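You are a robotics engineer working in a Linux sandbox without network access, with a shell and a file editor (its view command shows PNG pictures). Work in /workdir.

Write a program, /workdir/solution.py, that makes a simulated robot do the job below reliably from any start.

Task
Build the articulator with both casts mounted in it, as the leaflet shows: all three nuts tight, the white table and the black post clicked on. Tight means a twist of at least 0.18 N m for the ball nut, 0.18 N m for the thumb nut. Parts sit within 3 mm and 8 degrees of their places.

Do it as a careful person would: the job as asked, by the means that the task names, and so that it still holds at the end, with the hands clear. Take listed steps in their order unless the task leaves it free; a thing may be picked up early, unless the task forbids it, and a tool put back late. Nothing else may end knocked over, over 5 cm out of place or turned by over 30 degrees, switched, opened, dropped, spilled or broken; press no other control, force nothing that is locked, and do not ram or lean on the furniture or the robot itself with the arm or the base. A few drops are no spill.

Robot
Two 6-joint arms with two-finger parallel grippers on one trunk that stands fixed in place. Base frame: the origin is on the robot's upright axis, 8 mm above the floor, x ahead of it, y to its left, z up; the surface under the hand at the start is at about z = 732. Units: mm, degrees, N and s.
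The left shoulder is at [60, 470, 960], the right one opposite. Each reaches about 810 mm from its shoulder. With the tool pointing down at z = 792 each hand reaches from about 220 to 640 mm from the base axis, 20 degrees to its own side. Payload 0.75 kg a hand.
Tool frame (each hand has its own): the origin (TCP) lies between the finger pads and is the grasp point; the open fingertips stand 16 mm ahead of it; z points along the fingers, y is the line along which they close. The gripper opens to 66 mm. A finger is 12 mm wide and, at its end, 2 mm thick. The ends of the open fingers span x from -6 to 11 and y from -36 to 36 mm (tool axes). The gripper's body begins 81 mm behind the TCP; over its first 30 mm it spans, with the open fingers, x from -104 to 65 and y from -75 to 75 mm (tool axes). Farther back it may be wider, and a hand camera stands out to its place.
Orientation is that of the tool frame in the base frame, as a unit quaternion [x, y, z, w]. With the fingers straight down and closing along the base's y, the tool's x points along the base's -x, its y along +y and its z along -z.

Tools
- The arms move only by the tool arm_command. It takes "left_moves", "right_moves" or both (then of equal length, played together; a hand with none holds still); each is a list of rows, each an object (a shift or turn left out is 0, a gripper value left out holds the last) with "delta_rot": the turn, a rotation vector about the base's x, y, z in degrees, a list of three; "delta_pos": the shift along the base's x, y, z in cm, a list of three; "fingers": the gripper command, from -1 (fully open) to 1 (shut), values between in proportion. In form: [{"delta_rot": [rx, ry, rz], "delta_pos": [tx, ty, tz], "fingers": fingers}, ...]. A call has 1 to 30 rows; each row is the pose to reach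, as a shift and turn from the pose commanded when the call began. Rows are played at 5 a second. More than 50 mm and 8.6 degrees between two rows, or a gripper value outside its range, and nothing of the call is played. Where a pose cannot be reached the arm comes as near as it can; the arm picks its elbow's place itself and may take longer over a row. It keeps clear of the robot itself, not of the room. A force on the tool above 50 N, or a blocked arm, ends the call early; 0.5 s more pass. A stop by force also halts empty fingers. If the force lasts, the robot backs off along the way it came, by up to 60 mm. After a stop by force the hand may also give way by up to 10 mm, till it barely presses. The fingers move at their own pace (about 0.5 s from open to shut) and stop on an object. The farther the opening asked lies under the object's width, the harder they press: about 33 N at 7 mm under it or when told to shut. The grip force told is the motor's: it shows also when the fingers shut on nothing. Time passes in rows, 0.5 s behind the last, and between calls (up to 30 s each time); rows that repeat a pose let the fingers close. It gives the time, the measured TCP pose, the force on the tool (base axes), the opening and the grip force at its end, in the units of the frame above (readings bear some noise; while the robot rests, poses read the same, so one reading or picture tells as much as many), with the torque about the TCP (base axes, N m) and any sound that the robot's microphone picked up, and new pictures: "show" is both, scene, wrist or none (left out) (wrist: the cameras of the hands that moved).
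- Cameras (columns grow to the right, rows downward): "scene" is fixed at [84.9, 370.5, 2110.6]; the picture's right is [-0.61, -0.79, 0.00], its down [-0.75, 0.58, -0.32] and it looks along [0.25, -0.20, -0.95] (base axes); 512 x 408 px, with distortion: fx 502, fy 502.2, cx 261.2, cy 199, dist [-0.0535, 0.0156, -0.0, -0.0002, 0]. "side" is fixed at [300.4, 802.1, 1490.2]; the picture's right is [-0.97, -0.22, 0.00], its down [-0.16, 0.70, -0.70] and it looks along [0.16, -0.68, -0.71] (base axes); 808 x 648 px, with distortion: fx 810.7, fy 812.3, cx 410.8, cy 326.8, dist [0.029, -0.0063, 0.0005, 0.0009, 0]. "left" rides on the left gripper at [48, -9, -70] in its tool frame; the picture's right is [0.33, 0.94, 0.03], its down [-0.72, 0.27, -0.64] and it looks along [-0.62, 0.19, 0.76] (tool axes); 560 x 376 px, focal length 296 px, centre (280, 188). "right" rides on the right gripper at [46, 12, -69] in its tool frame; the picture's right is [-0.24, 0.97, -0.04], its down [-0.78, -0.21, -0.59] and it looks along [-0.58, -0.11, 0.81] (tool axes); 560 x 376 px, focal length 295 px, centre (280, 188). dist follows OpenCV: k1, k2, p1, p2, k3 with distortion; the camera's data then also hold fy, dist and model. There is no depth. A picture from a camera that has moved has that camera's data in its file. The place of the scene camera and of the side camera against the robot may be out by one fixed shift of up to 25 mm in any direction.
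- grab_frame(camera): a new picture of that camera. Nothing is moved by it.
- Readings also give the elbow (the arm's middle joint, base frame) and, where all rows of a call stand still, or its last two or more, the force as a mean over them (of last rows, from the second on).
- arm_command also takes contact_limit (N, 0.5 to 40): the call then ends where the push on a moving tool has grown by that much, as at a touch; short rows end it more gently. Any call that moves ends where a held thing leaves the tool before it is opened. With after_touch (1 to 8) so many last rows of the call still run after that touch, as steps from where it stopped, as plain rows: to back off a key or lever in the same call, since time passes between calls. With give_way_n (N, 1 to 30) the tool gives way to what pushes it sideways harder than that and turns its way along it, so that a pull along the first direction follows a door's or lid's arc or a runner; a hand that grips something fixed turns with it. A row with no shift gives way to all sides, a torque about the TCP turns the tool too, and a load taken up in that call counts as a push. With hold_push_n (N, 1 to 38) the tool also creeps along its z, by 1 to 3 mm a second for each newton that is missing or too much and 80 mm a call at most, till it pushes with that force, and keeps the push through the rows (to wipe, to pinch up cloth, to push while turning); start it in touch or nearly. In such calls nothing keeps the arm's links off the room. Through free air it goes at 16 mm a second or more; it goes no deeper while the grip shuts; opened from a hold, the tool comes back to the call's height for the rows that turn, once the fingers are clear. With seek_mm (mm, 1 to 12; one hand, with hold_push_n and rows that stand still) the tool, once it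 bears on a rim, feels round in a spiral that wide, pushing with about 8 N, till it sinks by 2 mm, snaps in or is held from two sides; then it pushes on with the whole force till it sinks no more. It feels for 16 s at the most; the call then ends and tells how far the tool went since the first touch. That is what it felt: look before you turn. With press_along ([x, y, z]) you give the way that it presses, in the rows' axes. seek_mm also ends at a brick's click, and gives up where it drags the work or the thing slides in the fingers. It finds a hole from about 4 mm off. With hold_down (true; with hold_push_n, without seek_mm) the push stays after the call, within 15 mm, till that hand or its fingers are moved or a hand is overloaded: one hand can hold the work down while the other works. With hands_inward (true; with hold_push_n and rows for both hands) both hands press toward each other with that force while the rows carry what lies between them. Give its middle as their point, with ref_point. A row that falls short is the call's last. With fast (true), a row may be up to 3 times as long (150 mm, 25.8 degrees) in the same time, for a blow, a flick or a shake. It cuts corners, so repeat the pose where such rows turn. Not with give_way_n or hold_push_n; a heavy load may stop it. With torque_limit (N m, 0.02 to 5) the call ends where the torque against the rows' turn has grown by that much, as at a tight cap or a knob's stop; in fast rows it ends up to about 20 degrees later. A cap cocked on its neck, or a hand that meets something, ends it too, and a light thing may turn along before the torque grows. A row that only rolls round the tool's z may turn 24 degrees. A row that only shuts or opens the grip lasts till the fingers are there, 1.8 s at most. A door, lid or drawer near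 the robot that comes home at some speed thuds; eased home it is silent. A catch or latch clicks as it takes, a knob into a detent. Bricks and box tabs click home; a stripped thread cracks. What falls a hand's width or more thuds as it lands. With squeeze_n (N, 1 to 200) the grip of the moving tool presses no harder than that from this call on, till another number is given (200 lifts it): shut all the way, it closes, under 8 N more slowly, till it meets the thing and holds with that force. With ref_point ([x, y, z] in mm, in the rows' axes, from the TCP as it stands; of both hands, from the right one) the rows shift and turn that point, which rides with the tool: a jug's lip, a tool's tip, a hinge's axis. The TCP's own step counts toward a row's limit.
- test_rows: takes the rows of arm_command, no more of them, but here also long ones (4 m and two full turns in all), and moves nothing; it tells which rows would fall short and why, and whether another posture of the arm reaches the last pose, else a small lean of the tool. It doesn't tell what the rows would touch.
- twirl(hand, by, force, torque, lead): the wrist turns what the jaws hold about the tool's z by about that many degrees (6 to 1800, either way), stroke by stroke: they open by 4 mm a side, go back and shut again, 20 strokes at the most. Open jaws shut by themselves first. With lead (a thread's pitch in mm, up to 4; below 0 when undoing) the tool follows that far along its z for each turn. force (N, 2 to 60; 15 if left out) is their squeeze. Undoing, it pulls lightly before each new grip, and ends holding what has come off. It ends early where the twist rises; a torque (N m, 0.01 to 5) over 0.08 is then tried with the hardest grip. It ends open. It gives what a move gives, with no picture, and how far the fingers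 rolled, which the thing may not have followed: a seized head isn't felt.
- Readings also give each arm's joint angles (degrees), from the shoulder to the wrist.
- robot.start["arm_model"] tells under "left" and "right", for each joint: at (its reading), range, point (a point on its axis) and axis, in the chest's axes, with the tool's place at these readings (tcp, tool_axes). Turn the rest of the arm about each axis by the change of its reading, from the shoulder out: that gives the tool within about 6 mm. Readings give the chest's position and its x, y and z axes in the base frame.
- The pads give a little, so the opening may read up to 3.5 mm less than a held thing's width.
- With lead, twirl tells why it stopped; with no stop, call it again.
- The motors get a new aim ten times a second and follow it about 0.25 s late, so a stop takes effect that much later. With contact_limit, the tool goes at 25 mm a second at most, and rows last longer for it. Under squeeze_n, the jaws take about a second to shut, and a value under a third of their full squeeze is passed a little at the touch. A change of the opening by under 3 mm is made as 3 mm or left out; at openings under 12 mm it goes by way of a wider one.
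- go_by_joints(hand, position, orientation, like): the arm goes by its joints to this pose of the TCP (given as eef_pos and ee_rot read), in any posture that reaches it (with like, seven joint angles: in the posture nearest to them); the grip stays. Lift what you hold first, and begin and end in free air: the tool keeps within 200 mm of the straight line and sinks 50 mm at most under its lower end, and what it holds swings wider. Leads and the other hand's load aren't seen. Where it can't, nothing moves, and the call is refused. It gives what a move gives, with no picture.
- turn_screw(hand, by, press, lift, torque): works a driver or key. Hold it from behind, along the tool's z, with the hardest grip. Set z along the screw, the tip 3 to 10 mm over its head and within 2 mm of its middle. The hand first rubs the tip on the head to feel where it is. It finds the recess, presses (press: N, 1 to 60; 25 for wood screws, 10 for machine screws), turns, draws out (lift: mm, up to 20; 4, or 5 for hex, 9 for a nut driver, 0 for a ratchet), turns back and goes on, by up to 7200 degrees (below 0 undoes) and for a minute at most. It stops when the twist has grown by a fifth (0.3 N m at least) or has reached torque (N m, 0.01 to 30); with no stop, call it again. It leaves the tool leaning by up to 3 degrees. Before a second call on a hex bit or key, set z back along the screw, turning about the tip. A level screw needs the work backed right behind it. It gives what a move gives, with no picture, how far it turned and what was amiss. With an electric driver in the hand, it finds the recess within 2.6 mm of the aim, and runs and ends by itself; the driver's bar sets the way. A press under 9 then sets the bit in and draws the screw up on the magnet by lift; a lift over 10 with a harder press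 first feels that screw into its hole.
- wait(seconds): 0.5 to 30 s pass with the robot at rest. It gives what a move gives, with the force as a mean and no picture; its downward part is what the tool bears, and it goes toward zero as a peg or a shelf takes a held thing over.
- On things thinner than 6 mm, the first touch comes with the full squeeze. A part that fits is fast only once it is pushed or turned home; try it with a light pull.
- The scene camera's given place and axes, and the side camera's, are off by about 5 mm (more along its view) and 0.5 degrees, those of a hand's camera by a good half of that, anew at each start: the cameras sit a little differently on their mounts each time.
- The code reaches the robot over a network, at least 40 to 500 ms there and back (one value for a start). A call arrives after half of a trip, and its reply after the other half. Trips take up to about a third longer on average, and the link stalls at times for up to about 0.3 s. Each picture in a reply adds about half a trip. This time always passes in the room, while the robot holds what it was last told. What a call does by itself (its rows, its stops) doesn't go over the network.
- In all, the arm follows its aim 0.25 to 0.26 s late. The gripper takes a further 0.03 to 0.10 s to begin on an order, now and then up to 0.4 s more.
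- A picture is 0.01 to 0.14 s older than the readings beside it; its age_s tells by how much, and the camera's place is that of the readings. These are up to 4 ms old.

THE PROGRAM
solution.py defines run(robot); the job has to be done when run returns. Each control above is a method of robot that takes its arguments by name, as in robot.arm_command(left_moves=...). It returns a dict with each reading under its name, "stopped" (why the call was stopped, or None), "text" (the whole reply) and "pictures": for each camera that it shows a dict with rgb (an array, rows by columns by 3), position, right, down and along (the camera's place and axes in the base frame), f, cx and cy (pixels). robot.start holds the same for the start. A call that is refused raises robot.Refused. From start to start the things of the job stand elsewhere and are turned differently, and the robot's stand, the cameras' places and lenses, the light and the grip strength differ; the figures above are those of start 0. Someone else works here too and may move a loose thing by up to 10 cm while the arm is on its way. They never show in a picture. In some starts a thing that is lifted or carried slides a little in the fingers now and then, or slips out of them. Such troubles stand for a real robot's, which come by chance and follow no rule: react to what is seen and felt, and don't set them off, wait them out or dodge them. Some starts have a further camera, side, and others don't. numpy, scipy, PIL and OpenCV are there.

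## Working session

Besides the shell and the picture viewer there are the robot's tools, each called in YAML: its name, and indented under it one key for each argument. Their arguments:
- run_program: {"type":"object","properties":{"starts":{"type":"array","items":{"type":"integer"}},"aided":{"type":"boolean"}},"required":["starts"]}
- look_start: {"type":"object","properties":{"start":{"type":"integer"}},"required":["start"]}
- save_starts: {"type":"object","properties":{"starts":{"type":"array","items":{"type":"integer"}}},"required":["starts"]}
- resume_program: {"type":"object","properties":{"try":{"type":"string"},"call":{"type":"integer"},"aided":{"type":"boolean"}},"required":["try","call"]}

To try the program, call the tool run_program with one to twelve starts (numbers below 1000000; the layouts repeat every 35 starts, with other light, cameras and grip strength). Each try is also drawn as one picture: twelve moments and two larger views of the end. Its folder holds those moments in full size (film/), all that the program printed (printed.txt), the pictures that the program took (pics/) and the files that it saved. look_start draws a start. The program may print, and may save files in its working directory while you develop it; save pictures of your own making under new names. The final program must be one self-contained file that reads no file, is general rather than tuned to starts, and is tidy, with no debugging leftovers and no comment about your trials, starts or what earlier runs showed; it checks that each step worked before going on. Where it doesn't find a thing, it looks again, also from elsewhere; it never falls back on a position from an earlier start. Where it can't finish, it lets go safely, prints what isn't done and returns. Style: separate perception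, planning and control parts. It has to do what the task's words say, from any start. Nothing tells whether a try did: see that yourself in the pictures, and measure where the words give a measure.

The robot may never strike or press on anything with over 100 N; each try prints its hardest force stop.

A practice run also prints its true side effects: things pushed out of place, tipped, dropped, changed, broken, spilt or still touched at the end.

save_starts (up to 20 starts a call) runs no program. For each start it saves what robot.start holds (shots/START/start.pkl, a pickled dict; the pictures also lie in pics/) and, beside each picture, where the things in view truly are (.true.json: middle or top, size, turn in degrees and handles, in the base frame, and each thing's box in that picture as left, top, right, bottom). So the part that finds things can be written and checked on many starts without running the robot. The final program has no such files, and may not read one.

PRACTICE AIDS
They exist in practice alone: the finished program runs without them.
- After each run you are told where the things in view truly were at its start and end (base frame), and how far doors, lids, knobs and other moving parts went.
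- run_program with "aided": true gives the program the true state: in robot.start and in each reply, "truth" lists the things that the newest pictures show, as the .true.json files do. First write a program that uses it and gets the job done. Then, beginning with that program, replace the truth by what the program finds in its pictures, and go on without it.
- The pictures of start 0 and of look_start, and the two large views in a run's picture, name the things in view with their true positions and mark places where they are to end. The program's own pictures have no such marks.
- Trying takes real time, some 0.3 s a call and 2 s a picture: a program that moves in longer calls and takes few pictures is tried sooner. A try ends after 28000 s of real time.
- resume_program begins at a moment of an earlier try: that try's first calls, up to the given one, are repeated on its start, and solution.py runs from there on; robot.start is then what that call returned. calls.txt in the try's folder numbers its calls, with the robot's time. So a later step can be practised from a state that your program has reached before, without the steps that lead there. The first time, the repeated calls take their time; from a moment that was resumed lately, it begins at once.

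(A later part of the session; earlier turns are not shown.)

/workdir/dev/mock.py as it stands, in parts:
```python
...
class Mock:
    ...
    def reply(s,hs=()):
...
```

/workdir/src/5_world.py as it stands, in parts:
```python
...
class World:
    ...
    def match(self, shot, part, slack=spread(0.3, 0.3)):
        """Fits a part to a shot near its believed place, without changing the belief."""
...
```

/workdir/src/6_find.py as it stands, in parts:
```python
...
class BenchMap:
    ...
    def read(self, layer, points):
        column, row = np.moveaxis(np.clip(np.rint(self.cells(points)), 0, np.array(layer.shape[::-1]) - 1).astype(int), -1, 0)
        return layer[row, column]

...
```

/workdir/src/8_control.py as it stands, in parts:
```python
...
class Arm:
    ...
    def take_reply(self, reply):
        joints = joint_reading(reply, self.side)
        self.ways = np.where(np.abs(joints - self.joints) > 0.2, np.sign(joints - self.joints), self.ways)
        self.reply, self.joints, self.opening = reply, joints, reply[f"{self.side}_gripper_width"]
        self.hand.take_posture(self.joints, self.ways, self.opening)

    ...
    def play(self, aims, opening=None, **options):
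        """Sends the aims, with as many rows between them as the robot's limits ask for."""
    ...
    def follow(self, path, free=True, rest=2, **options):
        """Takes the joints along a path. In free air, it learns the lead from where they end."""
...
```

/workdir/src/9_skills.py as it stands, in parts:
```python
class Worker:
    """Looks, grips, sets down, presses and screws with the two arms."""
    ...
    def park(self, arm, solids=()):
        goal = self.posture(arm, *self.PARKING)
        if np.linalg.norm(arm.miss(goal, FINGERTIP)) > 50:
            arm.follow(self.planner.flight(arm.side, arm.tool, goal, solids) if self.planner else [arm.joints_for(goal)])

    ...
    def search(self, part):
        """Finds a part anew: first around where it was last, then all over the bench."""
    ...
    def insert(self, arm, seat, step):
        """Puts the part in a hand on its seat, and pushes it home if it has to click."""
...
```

```bash
cd /workdir && ls runs | cut -c1-3 | uniq -c | tr '\n' ' '; echo; grep -H ASTRAY runs/03*/log.txt | sed 's/runs.//; s/.log.txt:/ /; s/  */ /g; s/-0\. /0 /g; s/0\. /0 /g' | cut -c1-130 | awk '{c[$1]++; if(c[$1]<=4) print}' | head -90; grep -c ASTRAY runs/03*/log.txt | awk -F: '{s+=$2} END{print s, NR}'
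```

```text
      1 003       1 004       1 005       3 006       1 007       1 008       1 009       1 010       1 011       1 012       1 013       1 014       1 015       2 016       4 017       3 018       1 019       1 020       1 021       1 022       1 023      12 024       3 025      10 026       1 027       1 028       1 029       1 030       2 031       1 032       1 033      12 034       8 035       8 036       8 037 
034_start72 17 ASTRAY right [-0.2 0.3 -1.2 0.2 0.6 -0.2] [ 0 -0.1 -0.2 0.1 0.3 -0.2] [ 28. 35. 50 -14. 102. -64.]
034_start72 18 ASTRAY right [-0.1 -0.6 1.4 0.2 -0.9 -0.4] [0 0 0 0 0 0.] [ 11. 34. 54. 21. 114. 46.]
034_start74 747 ASTRAY left [ 0.1 0.8 -1.6 -0.5 0.9 -0.2] [-0.1 -0.1 -0.2 0.2 0 0.5] [ -59. 44. 30 0 106. -137.]
034_start75 15 ASTRAY right [ 0 0.4 -1.5 -0.3 1.1 -0.5] [-0.1 0 -0.1 0.1 0.1 -0.1] [ 24. 32. 50 -29. 109. -73.]
034_start75 22 ASTRAY right [ 0.1 -0.4 1.2 0 -1. 0 ] [-0.1 -0.1 0.3 0.1 -0.3 -0.1] [ 64. 32. 53. 9. 107. 35.]
034_start75 42 ASTRAY right [-0.1 0.8 -1.2 -0.1 0.8 0.1] [ 0.1 0.2 -0.4 -0.1 0.1 0.1] [ 34. 18. 71. 28. 79. 109.]
034_start75 77 ASTRAY left [-0.1 0.8 -1.6 0.1 0.9 0.4] [ 0 -0.4 -0.1 -0.1 0 0 ] [-25. 32. 49. 30 111. 72.]
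034_start77 33 ASTRAY right [-0.1 2.2 0.5 0.5 0 -0.3] [0 -0.3 -0.1 0 0 0.1] [ 55. 33. 91. -5. 52. -52.]
034_start77 47 ASTRAY right [ 0.1 0.4 -1. 0.1 0.6 -0.1] [0 0 -0.4 0 0.2 -0.2] [ 54. 50 61. -16. 61. -125.]
034_start77 58 ASTRAY right [-0.1 2.2 0.8 0.5 -0.4 -0.2] [0 0.1 0.3 0 -0.1 -0.1] [ 58. 36. 86. -11. 60 -47.]
034_start77 64 ASTRAY right [ 0.1 1.2 -1.5 0.1 1.3 -0.1] [0 0 0 0 0 0.] [ 44. 50 63. 10 55. 124.]
034_start79 214 ASTRAY left [ 0 1.1 -1.8 0.3 0.8 0 ] [ 0 0.1 -0.4 -0.2 0.7 0.2] [-68. 55. 51. 4. 73. -9.]
034_start79 339 ASTRAY right [ 0.2 0.1 -0.1 -0.4 0.3 1.1] [-0.1 -0.1 -0.1 0.1 0.1 0.4] [ 54. 18. 117. -1. 49. 71.]
034_start80 15 ASTRAY right [-0.1 0.5 -1.4 0 0.8 -0.3] [0 0 -0.1 0.1 0.1 -0.1] [ 25. 32. 50 -29. 110 -73.]
034_start80 205 ASTRAY right [ 0 0 0.1 -0.1 -0.3 1.5] [0 -0.3 -0.2 0 0.2 -0.2] [64. 35. 67. 0 79. 11.]
034_start86 9 ASTRAY left [ 0.1 0.4 -1.2 -0.1 0.7 0.6] [ 0 0 -0.3 0 0.2 0 ] [-25. 32. 49. 29. 110 73.]
034_start88 4 ASTRAY left [-0.1 0.8 -2.1 0.2 1.1 -0.7] [-0.1 0 -0.1 0.1 0 -0.1] [-31. 31. 51. -30 96. -95.]
034_start88 7 ASTRAY left [0 -0.7 1.4 0.1 -0.2 -0.7] [ 0 -0.1 0.4 0 -0.2 0.2] [-28. 36. 47. 13. 103. 65.]
034_start88 60 ASTRAY right [-1.1 1. -0.5 0.1 -0.2 -1.6] [ 0 -0.4 0.2 0.1 -0.1 0.1] [ 0 -23. 122. -1. 79. 2.]
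034_start88 61 ASTRAY left [-0.1 0.5 -1.3 0.1 0.6 0.2] [-0.2 0.1 -0.3 0 0 -0.1] [-28. 26. 97. 5. 80 11.]
034_start90 2 ASTRAY left [ 0 0.4 -1.3 0.2 0.5 0 ] [0 0 0 0 0 0.] [-64. 31. 56. -9. 106. -35.]
034_start90 7 ASTRAY left [0 -0.7 1.4 0.3 -0.4 -0.6] [ 0 -0.3 0.5 -0.1 -0.2 0.2] [-28. 36. 47. 13. 103. 65.]
035_start118 455 ASTRAY right [ 0 -0.4 0.1 -0.1 -0.3 0 ] [ 0 -0.3 -0.3 -0.1 0.1 0.2] [ 59. 58. 47. -4. 57. -120.]
035_start118 485 ASTRAY right [-1.1 0.1 1.4 0.8 -2. -1.5] [ 0 0 0.3 0 -0.1 0.1] [ -2. -22. 120 2. 83. -3.]
035_start67 119 ASTRAY left [-0.2 2.1 0.5 -0.1 0.2 -0.2] [-0.1 -0.2 0.4 0 -0.2 -0.1] [-54. 29. 110 -15. 43. -52.]
035_start67 120 ASTRAY left [-0.2 2. 0.6 0.3 0.1 -0.1] [0 0 0 0 0 0.] [-54. 29. 110 -15. 43. -52.]
035_start67 129 ASTRAY left [-0.1 2.1 0.5 0.1 0.2 -0.2] [ 0 0 0 -0.1 0.1 0.2] [-55. 29. 110 -15. 43. -52.]
035_start67 130 ASTRAY left [ 0 2. 0.6 0.1 0 -0.5] [0 0 0 0 0 0.] [-55. 29. 110 -15. 43. -52.]
036_start2 177 ASTRAY right [-1.2 1.6 0.3 -1. 0 1. ] [-0.2 -0.3 -0.5 -0.3 0.4 0.1] [-10 41. 66. 26. 52. 124.]
036_start2 178 ASTRAY right [ 1. 0.6 -3.7 0.3 1.5 -0.7] [0 0 0 0 0 0.] [ 31. 51. 61. 7. 57. 152.]
036_start20 209 ASTRAY left [-0.4 0.9 0.5 0 -0.8 -0.3] [ 0 0.1 -0.3 0.1 0.1 0 ] [-15. 37. 92. -12. 50 -94.]
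036_start20 210 ASTRAY left [-0.2 0.9 0.6 0 -0.1 0 ] [0 0 0 0 0 0.] [-16. 37. 92. -12. 50 -95.]
036_start20 211 ASTRAY left [-0.2 1. 0.3 0.1 0.4 0 ] [0 0 0 0 0 0.] [-16. 37. 92. -12. 49. -95.]
036_start20 212 ASTRAY left [-0.1 1. 0.3 0 0.4 0.2] [0 0 0 0 0 0.] [-16. 37. 92. -12. 49. -95.]
036_start5 142 ASTRAY left [0 0 -1.2 0 0.6 0.2] [-0.1 -0.3 -0.1 0 0.1 0 ] [-43. 50 50 16. 78. 104.]
036_start5 176 ASTRAY left [-0.3 -0.3 1.7 0 -1.8 0.4] [ 0.2 -0.5 1.6 -0.2 -1.6 0.3] [-63. 38. 71. -12. 80 -60.]
036_start9 113 ASTRAY right [0 -0.9 -0.6 0.3 0.2 -0.2] [-0.1 -0.3 0.1 0 -0.1 -0.2] [ 7. 43. 51. 1. 107. 6.]
036_start9 115 ASTRAY right [ 0.4 0 2. -1.1 -2.7 1.9] [0 0 0 0 0 0.] [ 10 14. 95. -16. 72. -107.]
037_start128 614 ASTRAY right [ 0.1 -0.8 -0.1 -0.5 0.1 0.2] [-0.1 0.1 -0.3 0.2 0.1 -0.2] [ 34. 46. 60 -15. 67. -110.]
037_start128 616 ASTRAY right [ 0.3 -0.9 3.5 -0.9 -3. -0.4] [0 0 0 0 0 0.] [ 21. 55. 41. 14. 79. 111.]
037_start128 649 ASTRAY right [ 0.2 -0.3 -0.4 -1.1 0.5 0.7] [ 0.2 -0.6 -0.8 -1.7 0.8 1.9] [ -3. 36. 106. 62. 50 84.]
037_start129 197 ASTRAY right [-1. 2.3 0.6 -1.5 0.1 2.2] [-0.2 -0.3 -0.3 0 0.2 0.2] [-12. 48. 57. 24. 53. 124.]
037_start129 198 ASTRAY right [ 1.2 -1.9 -0.7 0.5 -0.3 -1.8] [0 0 0 0 0 0.] [ 0 56. 51. 14. 52. 146.]
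037_start130 27 ASTRAY right [ 0.1 -1. -0.1 -0.4 0.1 0.6] [-0.1 -0.1 -0.2 -0.1 0.3 0 ] [ 30 49. 59. 23. 46. 138.]
037_start130 29 ASTRAY right [-0.1 0.3 2.2 0.7 -3.4 -0.4] [0 0 0 0 0 0.] [ 59. 24. 92. 2. 62. -47.]
037_start130 54 ASTRAY right [ 0.4 0.6 0.2 -0.4 -0.5 0 ] [ 0.2 0.2 0 -0.1 -0.2 0.1] [ 35. 42. 98. 55. 61. -133.]
037_start130 60 ASTRAY right [ 0.3 -0.3 -2.3 -3.5 1.4 4.1] [ 0 0.2 0.1 -0.1 -0.1 -0.1] [ 1. 36. 101. 61. 56. 47.]
037_start131 474 ASTRAY left [0 -0.8 -0.1 0 0.4 0.6] [0 0.1 -0.2 0 0.1 0.6] [-49. 53. 34. 2. 96. -47.]
037_start131 500 ASTRAY left [-0.3 1. -0.1 0.6 -0.7 -0.1] [ 0 0.1 0.2 0 -0.2 0 ] [-37. 39. 79. -11. 44. 31.]
037_start131 632 ASTRAY left [0 -0.3 -0.3 0 -0.5 -0.1] [ 0.1 -0.5 0.1 0 0.3 -0.2] [-54. 46. 50 -1. 80 23.]
037_start131 726 ASTRAY left [ 1.4 0.2 0.1 -0.3 0.5 1.6] [ 0.1 0.3 1.2 -0.2 -1.3 -0.2] [ 0 -22. 121. 2. 82. 0.]
037_start132 493 ASTRAY left [0 -0.7 0.1 0 0 0.3] [ 0.1 -0.4 0.1 0.1 -0.1 -0.2] [-48. 61. 35. -39. 65. 67.]
037_start132 496 ASTRAY left [ 0 -0.6 -0.1 -0.1 0.3 -0.1] [0 -0.4 0 0 -0.1 -0.1] [-48. 61. 35. -39. 65. 67.]
037_start132 508 ASTRAY left [-0.1 0.6 0.3 0.1 -0.5 0 ] [-0.1 0.4 0 0.1 -0.1 0 ] [-48. 62. 32. -40 68. 67.]
037_start132 529 ASTRAY left [ 0 -0.4 -0.1 0.2 0.1 0 ] [ 0 0 -0.9 0.2 0.7 -0.2] [-47. 63. 33. -44. 66. 70.]
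037_start134 460 ASTRAY left [0 0.9 0.2 0 -0.1 0.4] [0 -0.1 0 -0.1 0 1.1] [-63. 49. 52. 15. 70 111.]
037_start134 461 ASTRAY left [-0.2 -0.6 -1.5 1.2 2. -1.6] [0 0 0 0 0 0.] [-54. 43. 69. -11. 55. 41.]
106 37
```

```bash
cd /workdir && cat > dev/spins.py <<'E'
import re,glob,sys,numpy as np
for d in sorted(sum([glob.glob(f'/workdir/runs/{p}*') for p in sys.argv[1:]],[])):
    try: A={int(r[0]):r for r in np.loadtxt(d+'/aims.txt')}
    except Exception: continue
    step=None; out={}; last=None; k=0
    for l in open(d+'/log.txt'):
        m=re.search(r'DUMP == (.*) t ',l)
        if m: k+=1; step=(k,m.group(1)); last=None
        m=re.match(r' *(\d+) +(shut|spin|lower|tighten)(.*tip\((.*)\))?',l)
        if m and step and 'nut' in step[1]:
            if m.group(2)=='tighten': last=None; continue
            t=np.array(m.group(4).split(),float)
            if m.group(2)=='spin' and last is not None: out.setdefault(step,[]).append((*(t-last),A[int(m.group(1))][11])); last=None
            elif m.group(2)!='spin': last=t
    for s,v in out.items():
        v=np.array(v); print(d[-12:].replace('start',''),s[1][0],'q3',round(v[:,3].mean()),'dz',' '.join(f'{x:.1f}' for x in v[:,2]),'| xy max',round(np.linalg.norm(v[:,:2],axis=1).max(),1))
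E
python dev/spins.py 034 035 037 | sort -k2,2 -k4,4n | cut -c1-110
```

```text
/034_77 b q3 36 dz 0.5 -0.8 -1.2 -0.6 -0.7 -1.2 -0.6 | xy max 1.7
/034_75 b q3 44 dz 1.7 -0.3 -0.8 -1.1 -0.8 -1.1 -0.4 -0.1 | xy max 1.3
037_128 b q3 44 dz -0.7 -0.6 -0.7 -0.9 -1.2 -0.7 | xy max 2.7
037_131 b q3 45 dz 0.1 -0.9 -1.0 -1.0 -0.6 -1.2 0.0 0.0 | xy max 2.1
/034_77 b q3 50 dz -0.8 -0.7 -1.3 -1.1 -0.9 -0.6 -0.1 | xy max 1.0
/035_49 b q3 50 dz -0.1 -0.7 -1.0 -1.0 -1.1 -0.9 -0.6 | xy max 2.4
037_130 b q3 55 dz 0.3 0.5 0.1 0.0 0.2 -0.4 0.1 0.3 | xy max 3.7
037_128 b q3 57 dz 1.7 | xy max 3.9
/035_85 b q3 61 dz -0.4 -0.2 -0.5 -0.9 -0.1 -1.2 -1.4 -0.9 -1.0 0.1 | xy max 3.3
037_128 b q3 64 dz -1.0 -0.9 -1.0 -1.5 -1.0 -0.9 | xy max 2.0
037_131 b q3 66 dz -0.4 -0.5 -1.3 -0.7 -0.7 0.5 -0.8 0.1 | xy max 2.0
035_118 b q3 67 dz -0.5 -0.3 -0.1 -0.3 -1.0 -1.2 -0.6 -0.2 -0.6 | xy max 3.0
/034_79 b q3 68 dz -0.1 -0.6 -1.3 -0.9 -0.9 -1.1 -1.1 -0.2 | xy max 3.8
/034_88 b q3 68 dz 0.2 -0.6 -0.6 -0.8 -1.0 -1.0 -0.4 | xy max 3.4
037_133 b q3 68 dz 0.6 | xy max 0.9
037_134 b q3 71 dz -0.9 -0.8 -1.1 -0.1 -0.6 -0.6 -0.2 | xy max 3.3
/034_80 b q3 72 dz -0.4 -0.9 -0.7 -0.9 -0.7 -0.4 -0.5 | xy max 3.9
037_132 b q3 74 dz -2.5 -1.1 -0.7 -0.2 -1.0 0.5 | xy max 3.5
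/035_67 b q3 76 dz 0.0 -0.8 -1.2 -1.2 -1.3 -1.2 -1.3 -1.2 | xy max 2.2
037_133 b q3 79 dz -0.3 -0.7 -0.5 -0.7 -0.9 -0.6 -0.4 | xy max 2.4
/035_46 b q3 80 dz 0.1 -0.8 -0.7 -0.9 -1.1 -0.7 -1.0 0.0 | xy max 2.5
/035_49 b q3 80 dz -0.5 -1.0 0.1 -0.6 -0.7 -0.9 -0.3 | xy max 1.9
/034_74 b q3 82 dz 0.3 0.0 -1.2 -0.9 -0.2 -1.1 -1.0 -0.8 0.0 -0.5 -0.7 | xy max 1.6
/035_91 b q3 83 dz -0.1 -0.5 -0.8 -0.7 -0.7 -0.7 -0.9 -0.9 -0.8 | xy max 2.4
037_111 b q3 83 dz 0.2 -0.7 -0.3 -0.6 -0.6 -0.4 -0.6 | xy max 2.5
/034_75 b q3 85 dz -1.0 -0.5 -0.7 -1.1 -0.6 -0.6 -0.2 | xy max 3.8
/034_88 b q3 85 dz 0.1 -1.1 -0.9 -0.8 -0.8 -0.9 -0.1 | xy max 1.9
037_130 b q3 87 dz -0.7 -0.7 -0.6 -0.8 -1.0 -0.4 0.1 | xy max 4.8
/035_46 b q3 89 dz -0.6 -1.0 -1.5 -0.8 -0.9 -0.2 -1.3 | xy max 3.2
/034_80 b q3 91 dz -0.5 -1.1 -0.8 -1.0 0.1 -0.6 -0.6 0.1 | xy max 2.8
037_132 b q3 91 dz 0.1 -0.3 -0.6 -0.4 -0.6 -0.3 | xy max 2.5
/035_85 b q3 92 dz -0.6 -0.9 -0.7 -0.6 -0.6 -1.1 -1.0 -0.5 | xy max 2.2
035_118 b q3 92 dz -1.0 -0.8 -0.1 -0.7 -0.7 -0.8 -0.7 -0.7 0.2 | xy max 1.5
/035_67 b q3 93 dz -0.8 -1.1 -1.0 -1.0 -1.1 -1.2 -1.1 -0.8 | xy max 2.8
037_134 b q3 98 dz -0.1 -0.8 -0.6 -0.9 -0.6 -0.3 | xy max 2.8
/034_74 b q3 100 dz -0.2 -0.1 -0.2 -0.1 -0.4 -0.6 -0.7 -0.2 0.0 -0.2 | xy max 1.6
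/034_79 b q3 100 dz -0.2 -1.2 -0.9 -1.2 -1.0 -0.9 -0.6 -1.1 0.1 | xy max 1.6
/035_92 b q3 100 dz 0.2 -0.6 -0.6 -0.8 -0.9 -0.6 -0.4 | xy max 1.8
/035_92 b q3 102 dz 0.1 -0.9 -0.5 -0.4 -0.3 -0.6 -0.3 | xy max 4.7
037_111 b q3 103 dz -0.2 -0.7 -0.5 -0.9 -0.4 0.6 | xy max 2.8
/035_91 b q3 105 dz -0.1 -0.4 -0.8 -0.6 -0.7 -0.9 -0.7 -0.3 -0.3 | xy max 4.2
037_131 t q3 46 dz 2.9 2.7 6.6 | xy max 1.4
/034_88 t q3 56 dz 0.0 0.2 1.0 -0.6 -0.1 0.4 -2.0 -1.0 | xy max 2.0
/035_67 t q3 59 dz -0.4 1.4 2.2 0.9 -1.3 -0.7 | xy max 2.5
037_134 t q3 61 dz -0.8 -0.9 -0.3 -0.6 -0.7 -0.3 -1.1 -0.3 | xy max 1.4
/034_80 t q3 64 dz -0.6 -0.4 -0.6 -0.6 -1.0 -4.5 -3.1 -0.9 | xy max 1.0
035_118 t q3 66 dz 0.2 0.0 1.2 1.6 -1.0 -0.8 | xy max 2.0
/034_75 t q3 73 dz 0.1 -0.9 -0.5 0.3 -0.8 -0.6 -1.6 -1.9 | xy max 2.1
/034_74 t q3 76 dz 0.0 -1.0 -0.7 0.2 0.2 -1.4 -0.7 -1.4 | xy max 1.7
037_111 t q3 79 dz -0.5 0.2 0.6 0.4 1.2 -1.5 0.1 | xy max 3.0
037_130 t q3 80 dz -0.7 0.2 0.0 0.0 0.0 0.9 0.9 | xy max 2.4
/035_91 t q3 82 dz -0.7 -1.2 -1.2 -0.7 -0.8 -0.9 -0.1 -0.4 -0.3 -0.3 -0.1 | xy max 1.9
/035_92 t q3 84 dz -0.1 -0.4 -0.9 -0.3 -0.2 -0.4 -0.6 -1.1 | xy max 1.4
/034_77 t q3 88 dz 0.1 -0.1 -0.6 -0.3 -1.7 -1.6 | xy max 4.0
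/034_79 t q3 88 dz 0.7 0.3 0.1 0.1 0.0 -1.4 -1.4 | xy max 2.8
```

```bash
cd /workdir && grep -n "DUMP\|TROUBLE\|INJECT" runs/037_start128/log.txt | cut -c1-140 | tail -32; grep -n "DUMP\|TROUBLE\|INJECT" runs/037_start133/log.txt | cut -c1-150 | tail -26
```

```text
82: 122 DUMP == cross bar t 446.1 real 710
94: 133   INJECTED cross bar (548.6 182.5 868.9)
95: 133   TROUBLE injected drop of cross bar
97: 138 DUMP == cross bar t 478.2 real 737
134: 175 DUMP == ball nut t 594.7 real 870
193: 259 DUMP == ball nut t 809.4 real 1284
220: 288  TROUBLE the ball nut has come off
222: 293 DUMP == ball nut t 900.5 real 1402
298: 406 DUMP == black plate t 1215.7 real 1875
318: 424 DUMP == white table t 1263.6 real 1916
329: 434   INJECTED white table (328.6 -66.4 835.1)
330: 434   TROUBLE injected drop of white table
332: 439 DUMP == white table t 1291.2 real 1932
361: 478 DUMP == yellow cast t 1407.9 real 2014
373: 486   TROUBLE the right arm was stopped: stopped in row 5 (right hand): the held thing left the tool; the commanded pose is now the mea
375: 491 DUMP == yellow cast t 1440.2 real 2032
398: 519 DUMP == wax bite t 1537.9 real 2097
410: 526   INJECTED wax bite (425.7 -196.7 888.6)
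411: 526   TROUBLE injected drop of wax bite
413: 531 DUMP == wax bite t 1563.7 real 2113
438: 557 DUMP == blue cast t 1665.9 real 2187
458: 573 DUMP == red plate t 1694.8 real 2217
469: 581   INJECTED red plate (510.7 -152.2 854.0)
470: 581   TROUBLE injected drop of red plate
472: 586 DUMP == red plate t 1716.8 real 2233
483: 603  TROUBLE the fingers did not close on the red plate
485: 608 DUMP == red plate t 1809.5 real 2301
498: 624  TROUBLE the fingers did not close on the red plate
500: 629 DUMP == red plate t 1899.8 real 2369
528: 673  TROUBLE the fingers did not close on the red plate
530: 678 DUMP == red plate t 2054.8 real 2482
541: 696  TROUBLE the fingers did not close on the red plate
4:  27 DUMP == column t 116.5 real 291
15:  35  TROUBLE the left arm was stopped: stopped in row 5 (left hand): the arm was blocked (hand on something outside); the commanded pose is now th
24:  46 DUMP == column t 179.5 real 410
50:  84   INJECTED column (242.9 174.7 842.2)
51:  84   TROUBLE injected drop of column
53:  89 DUMP == column t 284.6 real 524
110: 166 DUMP == column t 543.1 real 762
131: 185 DUMP == cross bar t 583.4 real 806
152: 200 DUMP == ball nut t 616.2 real 842
158: 212  TROUBLE the ball nut has been moved
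160: 217 DUMP == ball nut t 684.3 real 892
232: 315 DUMP == ball nut t 941.5 real 1371
259: 347  TROUBLE the ball nut has come off
261: 352 DUMP == ball nut t 1041.4 real 1499
303: 411  TROUBLE the ball nut has been moved
305: 416 DUMP == ball nut t 1306.1 real 1731
329: 452  TROUBLE the ball nut has been moved
331: 457 DUMP == ball nut t 1478.1 real 1867
353: 483  TROUBLE the ball nut has been moved
355: 488 DUMP == ball nut t 1594.6 real 1954
379: 520  TROUBLE the ball nut has been moved
```

```bash
cd /workdir && W=175 ./lg 7_start128 259 293; W=175 ./lg 7_start133 315 352; W=175 ./lg 7_start133 27 40
```

```text
 259 look frame 0.35 bel (392 -34.3 800) y15 t0 | d (0 -0.7 0) y15 t0
 259 look ball nut 0.31 bel (324.7 7.2 856) y15 t0.1 | d (0.3 -1.2 -1) y16 t0 inframe (-53.2 54.1 90.4) loc (-53.5 54.4 90.8)
 259 DUMP == ball nut t 809.4 real 1284
 259 pick left ball nut lean 0 tilt 0 q [ -40. 54. 60. -0. 66. -103.]
 262 look ball nut 0.51 bel (479.8 111.1 762.9) y-1 t0 | d (2.2 -0.1 0.1) y-177 t0
 263 look ball nut 0.48 bel (479.8 111 762.8) y-1 t0 | d (2.2 0 0.2) y-177 t0
 263 settle (-1.1 0.5 0.8)
 264 settle (0.1 0.1 0.1)
 265 shut 25.5 F(-8.6 7.4 2.1) T0 w24.4 tip(479.4 111.8 750)
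 266 burden 0 
 266 look ball nut 0.23 bel (478.5 111.9 792.2) y-0 t0.5 | d (2.5 0.1 -0.2) y-176 t0
 266 screw
 266 hover
 267 look ball nut 0.19 bel (430.1 34.5 893.4) y52 t0.9 | d (1.9 0.5 -0.4) y-123 t1
 267 look frame 0.50 bel (391.7 -34.4 799.9) y15 t0 | d (0.3 -0.6 0.1) y15 t0
 267 touch
 268 look frame 0.12 bel (391.5 -34.5 800) y15 t0 | d (0.5 -0.5 0) y15 t0
 269 look frame 0.08 bel (391.6 -34.5 800.1) y15 t0 | d (0.4 -0.5 -0.1) y15 t0
 270 settle (-0.1 0.7 1.3)
 272 press right 20 F(5.7 2 29.8) T0.1 w0 tip(399.6 -68.2 766.6)
 273 look ball nut 0.19 bel (431.2 34.9 894) y52 t0.9 | d (-0.2 0.1 -1) y-123 t1
 273 look frame 0.51 bel (391.6 -34.5 800.1) y15 t0 | d (0.4 -0.5 -0.1) y15 t0
 274 look ball nut 0.17 bel (429.7 31.9 863.1) y52 t5.1 | d (1.3 -0.9 -0.1) y-102 t6
 274 look frame 0.44 bel (391.5 -34.4 800.1) y15 t0 | d (0.5 -0.6 -0.1) y15 t0
 276 settle (-0.3 0.3 0.2)
 277 lower True (-0.7 -0.4 0.6) lean -5 tilt 0 F(-0.5 1 4.9) T0.02 w23.8 tip(426.9 37.7 850.4)
 280 spin True 161 F(-4.3 4.7 -2.2) T0.04 w23.8 tip(424.1 35 852.1)
 284 look frame 0.09 bel (391.4 -34.5 800.2) y15 t0 | d (0.6 -0.5 -0.2) y15 t0
 284 look ball nut -0.29 bel (429.2 34.8 862.7) y15 t0 | d (14.8 -35.8 -100.7) y-175 t90 inframe (58.1 17.2 -1) loc (53.4 54.4 97.4)
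 288 TROUBLE the ball nut has come off
 288 recover
 293 DUMP == ball nut t 900.5 real 1402
 293 search
 315 look frame 0.34 bel (331.1 -21.4 789.4) y15 t0 | d (1.9 -0.6 -0.4) y15 t0
 315 look ball nut 0.33 bel (265.2 19.3 844.4) y15 t0.1 | d (1.8 -1.3 -1.4) y-73 t0 inframe (-53.5 53.9 90.6) loc (-53.4 54.4 90.9)
 315 DUMP == ball nut t 941.5 real 1371
 315 pick left ball nut lean 0 tilt 0 q [ -39. 49. 71. -3. 59. -115.]
 318 look ball nut 0.50 bel (465.5 134 753.5) y1 t0 | d (2.5 -1 -1.5) y176 t0
 319 look ball nut 0.42 bel (465.5 134 753.5) y1 t0 | d (2.5 -1 -1.5) y176 t0
 319 settle (-0.3 0.7 -0.4)
 323 settle (0.4 0.3 0.5)
 324 shut 25 F(6.7 -5 0.3) T03 w23.6 tip(466.2 134.4 742.6)
 325 burden 0.2 
 325 look ball nut 0.20 bel (465.3 134.7 782.6) y2 t0.2 | d (2.7 -0.7 -1.6) y177 t0
 325 screw
 325 hover
 326 look ball nut 0.21 bel (370.5 45.9 882.5) y37 t0.5 | d (2.5 -0.9 -1.5) y-149 t1
 326 look frame 0.53 bel (331 -21.4 789.3) y15 t0 | d (2 -0.6 -0.3) y15 t0
 326 touch
 327 look frame 0.05 bel (331 -21.4 789.4) y15 t0 | d (2 -0.6 -0.4) y15 t0
 328 look frame 0.05 bel (331.1 -21.4 789.2) y15 t0 | d (1.9 -0.6 -0.2) y15 t0
 329 settle (-0.7 0.3 0.3)
 331 press right 20 F(3.1 2.3 26.8) T0.11 w0 tip(340.9 -52.1 756.6)
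 332 look ball nut 0.21 bel (371 45.8 882.8) y37 t0.4 | d (2 -0.8 -1.8) y-149 t1
 332 look frame 0.48 bel (331.1 -21.4 789.2) y15 t0 | d (1.9 -0.6 -0.2) y15 t0
 333 look ball nut 0.16 bel (367.9 46.7 856.9) y37 t0.4 | d (2.1 -0.7 -1.9) y-148 t1
 333 look frame 0.46 bel (331 -21.4 789.2) y15 t0 | d (2 -0.6 -0.2) y15 t0
 335 settle (-0.2 -0.4 -0.1)
 336 lower True (0.2 -0.8 2.7) lean 0 tilt 0 F(-0.6 0.1 7.8) T05 w23.9 tip(368 46.3 842)
 339 spin True 163 F(-2.8 1.9 -2.3) T0.06 w23.8 tip(367.3 45.8 842.6)
 343 look frame 0.24 bel (331 -21.4 789.3) y15 t0 | d (2 0.4 -0.3) y15 t0
 343 look ball nut -0.22 bel (368.1 46.6 852.9) y15 t0 | d (-101.1 -28.6 -9.9) y-72 t0 inframe (-53.7 53 90.6) loc (53.4 54.4 99.6)
 347 TROUBLE the ball nut has come off
 347 recover
 352 DUMP == ball nut t 1041.4 real 1499
 352 search
 27 found 1.14 bel (400.4 -139.2 746.3) y-31 t90 | d (2.6 0.2 -0.3) y-122 t91
 27 DUMP == column t 116.5 real 291
 27 pick left frame lean -8 tilt 0 q [ -55. 56. 57. -9. 61. -127.]
 29 look frame 0.13 bel (364.1 -21.3 789.1) y-176 t0 | d (1.9 -0.7 -0.1) y-176 t0
 30 look frame 0.12 bel (364.2 -21.4 788.9) y-176 t0 | d (1.8 -0.6 0.1) y-176 t0
 30 settle (-0.2 0.9 -1.6)
 31 settle (0.2 -0.4 0.1)
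 32 shut 59.8 F(1.2 1.1 4.7) T-0.15 w59 tip(364.7 -25.2 743.4)
 34 burden 7.4 F(2 -4.8 -16.4) T0.03 w58.7 tip(317.7 2.4 748.1)
 34 look frame 0.16 bel (318.3 4.3 794.2) y-174 t2.2 | d (2.7 -1.3 -0.2) y-174 t2
 34 put_down
 35 !! stopped in row 5 (left hand): the arm was blocked (hand on something outside); the commanded pose is now the measured one 
 35 TROUBLE the left arm was stopped: stopped in row 5 (left hand): the arm was blocked (hand on something outside); the commanded pose is now the measured one
 35 recover
 36 put_down
 38 look frame 0.15 bel (338.6 -32.4 830.9) y150 t0.7 | d (2.4 -1.6 0.1) y150 t0
 39 look frame 0.16 bel (337.1 -32.5 800.6) y150 t0.6 | d (1.9 -1.5 0.4) y150 t0
```

```bash
cd /workdir && cat > dev/nutlow.py <<'E'
import re,glob,sys,numpy as np
for d in sorted(sum([glob.glob(f'/workdir/runs/{p}*') for p in sys.argv[1:]],[])):
    L=open(d+'/log.txt').read().split('\n'); step=''
    for i,l in enumerate(L):
        m=re.search(r'DUMP == (.*) t ',l)
        if m: step=m.group(1)
        if 'nut' in step and ' lower ' in l and any(' spin' in x for x in L[i+1:i+3]):
            z0=float(re.search(r'tip\((.*)\)',l).group(1).split()[2]); s=next(x for x in L[i+1:] if ' spin' in x); z1=float(re.search(r'tip\((.*)\)',s).group(1).split()[2])
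            nx=next((x for x in L[i+1:i+12] if 'look '+step in x),''); m=re.search(r'inframe \((.*?)\) loc \((.*?)\)',nx)
            print(d[-12:].replace('start',''),step[0],re.search(r'lower \w+ \((.*?)\)',l).group(1),'Fz',re.search(r'F\((.*?)\)',l).group(1).split()[2],'dz %.1f'%(z1-z0),'then',*([m.group(1).split()[2],m.group(2).split()[2]] if m else []))
E
python dev/nutlow.py 026 034 035 037 | sort -k2,2 -k5,5g | paste - - | column -t | cut -c1-170
```

```text
bash: column: command not found
```

```bash
cd /workdir && python dev/nutlow.py 034 035 037 | sort -k2,2 -k5,5g | paste - - | cut -c1-170
```

```text
037_132 b -0.3 -0.1 -1.6 Fz 4.1 dz 0.1 then 95.7 95.6	037_128 b -0.1 -0.4 -1.2 Fz 9.5 dz -0.7 then 95.5 95.8
/035_92 b 0.3 0.3 -1.1 Fz 5.3 dz 0.1 then	/035_92 b 1.0 -0.7 -1.1 Fz 5.6 dz 0.2 then
037_134 b 0.6 -0.5 -1.1 Fz 11.3 dz -0.1 then 95.5 96.0	037_134 b 0.2 -0.1 -0.8 Fz 5.1 dz -0.9 then 95.6 96.0
037_128 b 0.3 -0.1 -0.7 Fz 11.7 dz -1.0 then 95.4 96.1	/034_88 b -0.3 -0.1 -0.6 Fz 9.4 dz 0.2 then
/035_49 b 1.1 -0.4 -0.6 Fz 10.1 dz -0.5 then 95.1 96.0	037_130 b 0.9 -0.8 -0.6 Fz 1.7 dz 0.3 then
037_131 b 0.8 -0.2 -0.6 Fz 14.1 dz -0.4 then	/034_80 b -0.1 -0.6 -0.5 Fz 6.7 dz -0.4 then 96.5 96.7
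/035_49 b 0.7 -0.4 -0.5 Fz 4.9 dz -0.1 then	037_111 b 0.1 -1.0 -0.4 Fz 7.5 dz -0.2 then 95.7 96.3
037_111 b 0.4 -0.7 -0.4 Fz 11.3 dz 0.2 then	037_130 b -0.4 -0.6 -0.4 Fz 13.0 dz -0.7 then 95.6 96.6
037_131 b -0.5 -0.7 -0.4 Fz 10.8 dz 0.1 then	/034_77 b -0.1 0.4 -0.3 Fz 9.8 dz -0.8 then 96.8 96.0
/034_77 b 0.7 1.0 -0.2 Fz 6.0 dz 0.5 then	/034_88 b 0.7 0.6 -0.2 Fz 9.8 dz 0.1 then
/034_80 b 0.3 0.6 0.1 Fz 7.6 dz -0.5 then 96.3 96.8	/035_46 b 0.1 -0.6 0.1 Fz 15.1 dz -0.6 then 96.5 96.9
/035_46 b 0.7 -0.5 0.1 Fz 6.3 dz 0.1 then	037_133 b 0.4 -0.0 0.4 Fz 10.9 dz -0.3 then 96.7 97.1
/035_67 b 0.7 0.5 0.5 Fz 7.4 dz 0.0 then	/034_75 b -0.5 -0.2 0.6 Fz 10.0 dz -1.0 then 96.4 97.1
037_128 b -0.7 -0.4 0.6 Fz 4.9 dz 1.7 then -1.0 97.4	035_118 b -0.2 0.5 0.8 Fz 9.8 dz -0.5 then 97.6 98.1
/034_79 b -0.4 0.2 1.1 Fz 8.5 dz -0.1 then 96.5 97.6	035_118 b 0.7 -1.0 1.2 Fz 14.4 dz -1.0 then 97.7 98.1
/034_74 b 0.7 -1.4 1.3 Fz 15.2 dz -0.2 then	/035_85 b -0.4 -0.5 1.3 Fz 11.9 dz -0.6 then 97.7 97.8
/035_91 b -0.0 0.4 1.4 Fz 8.1 dz -0.1 then	037_132 b 1.8 1.8 1.4 Fz 3.8 dz -2.5 then 95.8 97.0
/034_79 b 0.6 -0.0 1.7 Fz 14.5 dz -0.2 then	/034_75 b 0.9 1.9 1.9 Fz 9.4 dz 1.7 then 97.4 98.0
/035_91 b 0.2 0.1 1.9 Fz 15.2 dz -0.1 then	/034_74 b -0.4 -0.6 2.0 Fz 10.5 dz 0.3 then 98.2 98.3
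/035_67 b 1.5 1.0 2.2 Fz 13.8 dz -0.8 then	/035_85 b 1.2 -0.7 2.4 Fz 8.3 dz -0.4 then 97.5 98.3
037_133 b 0.2 -0.8 2.7 Fz 7.8 dz 0.6 then 90.6 99.6	/035_67 t 0.3 -0.4 -3.1 Fz 3.7 dz -0.4 then 123.1 123.1
035_118 t 0.5 -0.2 -2.8 Fz 4.2 dz 0.2 then 123.0 123.5	/034_77 t 0.2 -0.9 -2.6 Fz 1.5 dz 0.1 then 123.7 123.4
/034_79 t -0.1 0.5 -2.0 Fz 5.2 dz 0.7 then 124.0 124.2	037_111 t 0.9 -0.4 -1.8 Fz 4.4 dz -0.5 then 123.2 124.0
/034_80 t -0.1 -0.3 -1.6 Fz 0.6 dz -0.6 then 124.4 124.6	/035_92 t -0.3 -0.7 -1.4 Fz 5.4 dz -0.1 then 125.0 124.6
/034_75 t 0.2 0.3 -1.3 Fz 5.3 dz 0.1 then 124.7 124.8	/034_74 t 0.9 -1.1 -1.2 Fz 9.9 dz 0.0 then 124.3 124.5
037_130 t -0.0 -0.7 -1.2 Fz 3.8 dz -0.7 then 124.1 124.4	/034_88 t 0.8 0.7 -0.9 Fz 8.2 dz 0.0 then 125.4 125.2
037_134 t -0.7 0.2 -0.8 Fz 7.3 dz -0.8 then 124.9 125.0	/035_91 t 1.0 0.9 0.1 Fz 4.7 dz -0.7 then 125.5 125.1
037_131 t 1.2 0.8 0.3 Fz 2.3 dz 2.9 then 123.7 125.1	
```

```bash
cd /workdir && cat > solution.py <<'E'
import sys; sys.path.insert(0,'/workdir/dev')
from sol import *
np.set_printoptions(precision=2,suppress=True,linewidth=200)
def run(robot):
    w=Worker(robot); a=w.arms['right']
    out=open('exp.txt','w')
    def p(t): print(t,round(a.reply['time_s'],2),a.joints,a.aim-a.joints,a.reply['right_ft_force'],(a.reply['stopped'] or '')[:60],file=out,flush=True)
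    w.park(w.arms['left'])
    q=np.array([52.3,42,45,2,93,-100.])
    a.follow([q]); p('arrive')
    for i in range(14): a.play([a.aim]); p('hold')
    for i in range(4): a.take_reply(robot.wait(seconds=0.6)); p('wait')
    for k in range(3):
        r=a.play([a.aim+[0,0,0,0,0,2],a.aim-[0,0,0,0,0,2]]*3+[a.aim],torque_limit=0.02); p('torque')
        a.follow([q]); p('back')
    for k in range(3):
        r=a.play([a.aim+[0,-.3,-.3,0,.3,0],a.aim]*3,contact_limit=0.5); p('contact')
        a.follow([q]); p('back')
    for k in range(2):
        r=a.play([a.aim]*6,contact_limit=0.5); p('still contact')
E
```

```text
(no output)
```

run_program:
  starts: [131,134]
  aided: true

```text
start 131: the program ran to its end; ended at 52 s after 34 calls; force stops 0; side effects: none; picture: runs/038_start131/film.png
truly, at the start (base frame, mm): articulator frame middle [478.0, -26.0, 799.0], turned 6.0 degrees; column middle [316.0, 230.0, 791.0], turned -62.0 degrees; column middle [291.0, 14.0, 781.0], turned -102.0 degrees; cross bar middle [577.0, 195.0, 769.0], turned -96.0 degrees; black mounting plate middle [375.0, -360.0, 756.0], turned -66.0 degrees; yellow mounted cast middle [526.0, -183.0, 767.0], turned -62.0 degrees; wax bite middle [392.0, -180.0, 768.0], turned -79.0 degrees; blue mounted cast middle [303.0, -52.0, 770.0], turned 173.0 degrees; red mounting plate middle [244.0, -313.0, 762.0], turned 112.0 degrees; upper arm middle [472.0, 201.0, 774.0], turned 93.0 degrees; incisal pin middle [353.0, 161.0, 814.0], turned 9.0 degrees; ball nut middle [324.0, 56.0, 761.0], turned -168.0 degrees; ball nut middle [337.0, 386.0, 761.0], turned -82.0 degrees; pin table middle [506.0, 92.0, 755.0], turned 129.0 degrees; thumb nut middle [298.0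, -142.0, 755.0], turned -67.0 degrees; prop post middle [253.0, 45.0, 755.0], turned 100.0 degrees
truly, at the end (base frame, mm): articulator frame middle [478.0, -26.0, 799.0], turned 6.0 degrees; column middle [316.0, 230.0, 791.0], turned -62.0 degrees; column middle [291.0, 14.0, 781.0], turned -102.0 degrees; cross bar middle [577.0, 195.0, 769.0], turned -96.0 degrees; black mounting plate middle [375.0, -360.0, 756.0], turned -66.0 degrees; yellow mounted cast middle [526.0, -183.0, 767.0], turned -62.0 degrees; wax bite middle [392.0, -180.0, 768.0], turned -79.0 degrees; blue mounted cast middle [303.0, -52.0, 770.0], turned 173.0 degrees; red mounting plate middle [244.0, -313.0, 762.0], turned 112.0 degrees; upper arm middle [472.0, 201.0, 774.0], turned 93.0 degrees; incisal pin middle [353.0, 161.0, 814.0], turned 9.0 degrees; ball nut middle [324.0, 56.0, 761.0], turned -168.0 degrees; ball nut middle [337.0, 386.0, 761.0], turned -82.0 degrees; pin table middle [506.0, 92.0, 755.0], turned 129.0 degrees; thumb nut middle [298.0, -142.0, 755.0], turned -67.0 degrees; prop post middle [253.0, 45.0, 755.0], turned 100.0 degrees

start 134: the program ran to its end; ended at 46 s after 34 calls; force stops 0; side effects: none; picture: runs/038_start134/film.png
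truly, at the start (base frame, mm): articulator frame middle [376.0, -70.0, 781.0], turned -2.0 degrees; column middle [592.0, 274.0, 764.0], turned -44.0 degrees; column middle [571.0, 37.0, 764.0], turned 46.0 degrees; cross bar middle [529.0, 182.0, 754.0], turned 55.0 degrees; black mounting plate middle [511.0, -85.0, 740.0], turned -65.0 degrees; yellow mounted cast middle [479.0, -150.0, 750.0], turned 68.0 degrees; wax bite middle [292.0, -314.0, 752.0], turned -95.0 degrees; blue mounted cast middle [245.0, -197.0, 753.0], turned 14.0 degrees; red mounting plate middle [413.0, -426.0, 746.0], turned -112.0 degrees; upper arm middle [405.0, 174.0, 760.0], turned -8.0 degrees; incisal pin middle [320.0, 147.0, 795.0], turned -107.0 degrees; ball nut middle [400.0, 76.0, 745.0], turned -178.0 degrees; ball nut middle [386.0, 391.0, 745.0], turned 73.0 degrees; pin table middle [231.0, -92.0, 739.0], turned 169.0 degrees; thumb nut middle [368.0, -208.0, 740.0], turned -133.0 degrees; prop post middle [661.0, 199.0, 739.0], turned -30.0 degrees
truly, at the end (base frame, mm): articulator frame middle [376.0, -70.0, 781.0], turned -2.0 degrees; column middle [592.0, 274.0, 764.0], turned -44.0 degrees; column middle [571.0, 37.0, 764.0], turned 46.0 degrees; cross bar middle [529.0, 182.0, 754.0], turned 55.0 degrees; black mounting plate middle [511.0, -85.0, 740.0], turned -65.0 degrees; yellow mounted cast middle [479.0, -150.0, 750.0], turned 68.0 degrees; wax bite middle [292.0, -314.0, 752.0], turned -95.0 degrees; blue mounted cast middle [245.0, -197.0, 753.0], turned 14.0 degrees; red mounting plate middle [413.0, -426.0, 746.0], turned -112.0 degrees; upper arm middle [405.0, 174.0, 760.0], turned -8.0 degrees; incisal pin middle [320.0, 147.0, 795.0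], turned -107.0 degrees; ball nut middle [400.0, 76.0, 745.0], turned -178.0 degrees; ball nut middle [386.0, 391.0, 745.0], turned 73.0 degrees; pin table middle [231.0, -92.0, 739.0], turned 169.0 degrees; thumb nut middle [368.0, -208.0, 740.0], turned -133.0 degrees; prop post middle [661.0, 199.0, 739.0], turned -30.0 degrees
```

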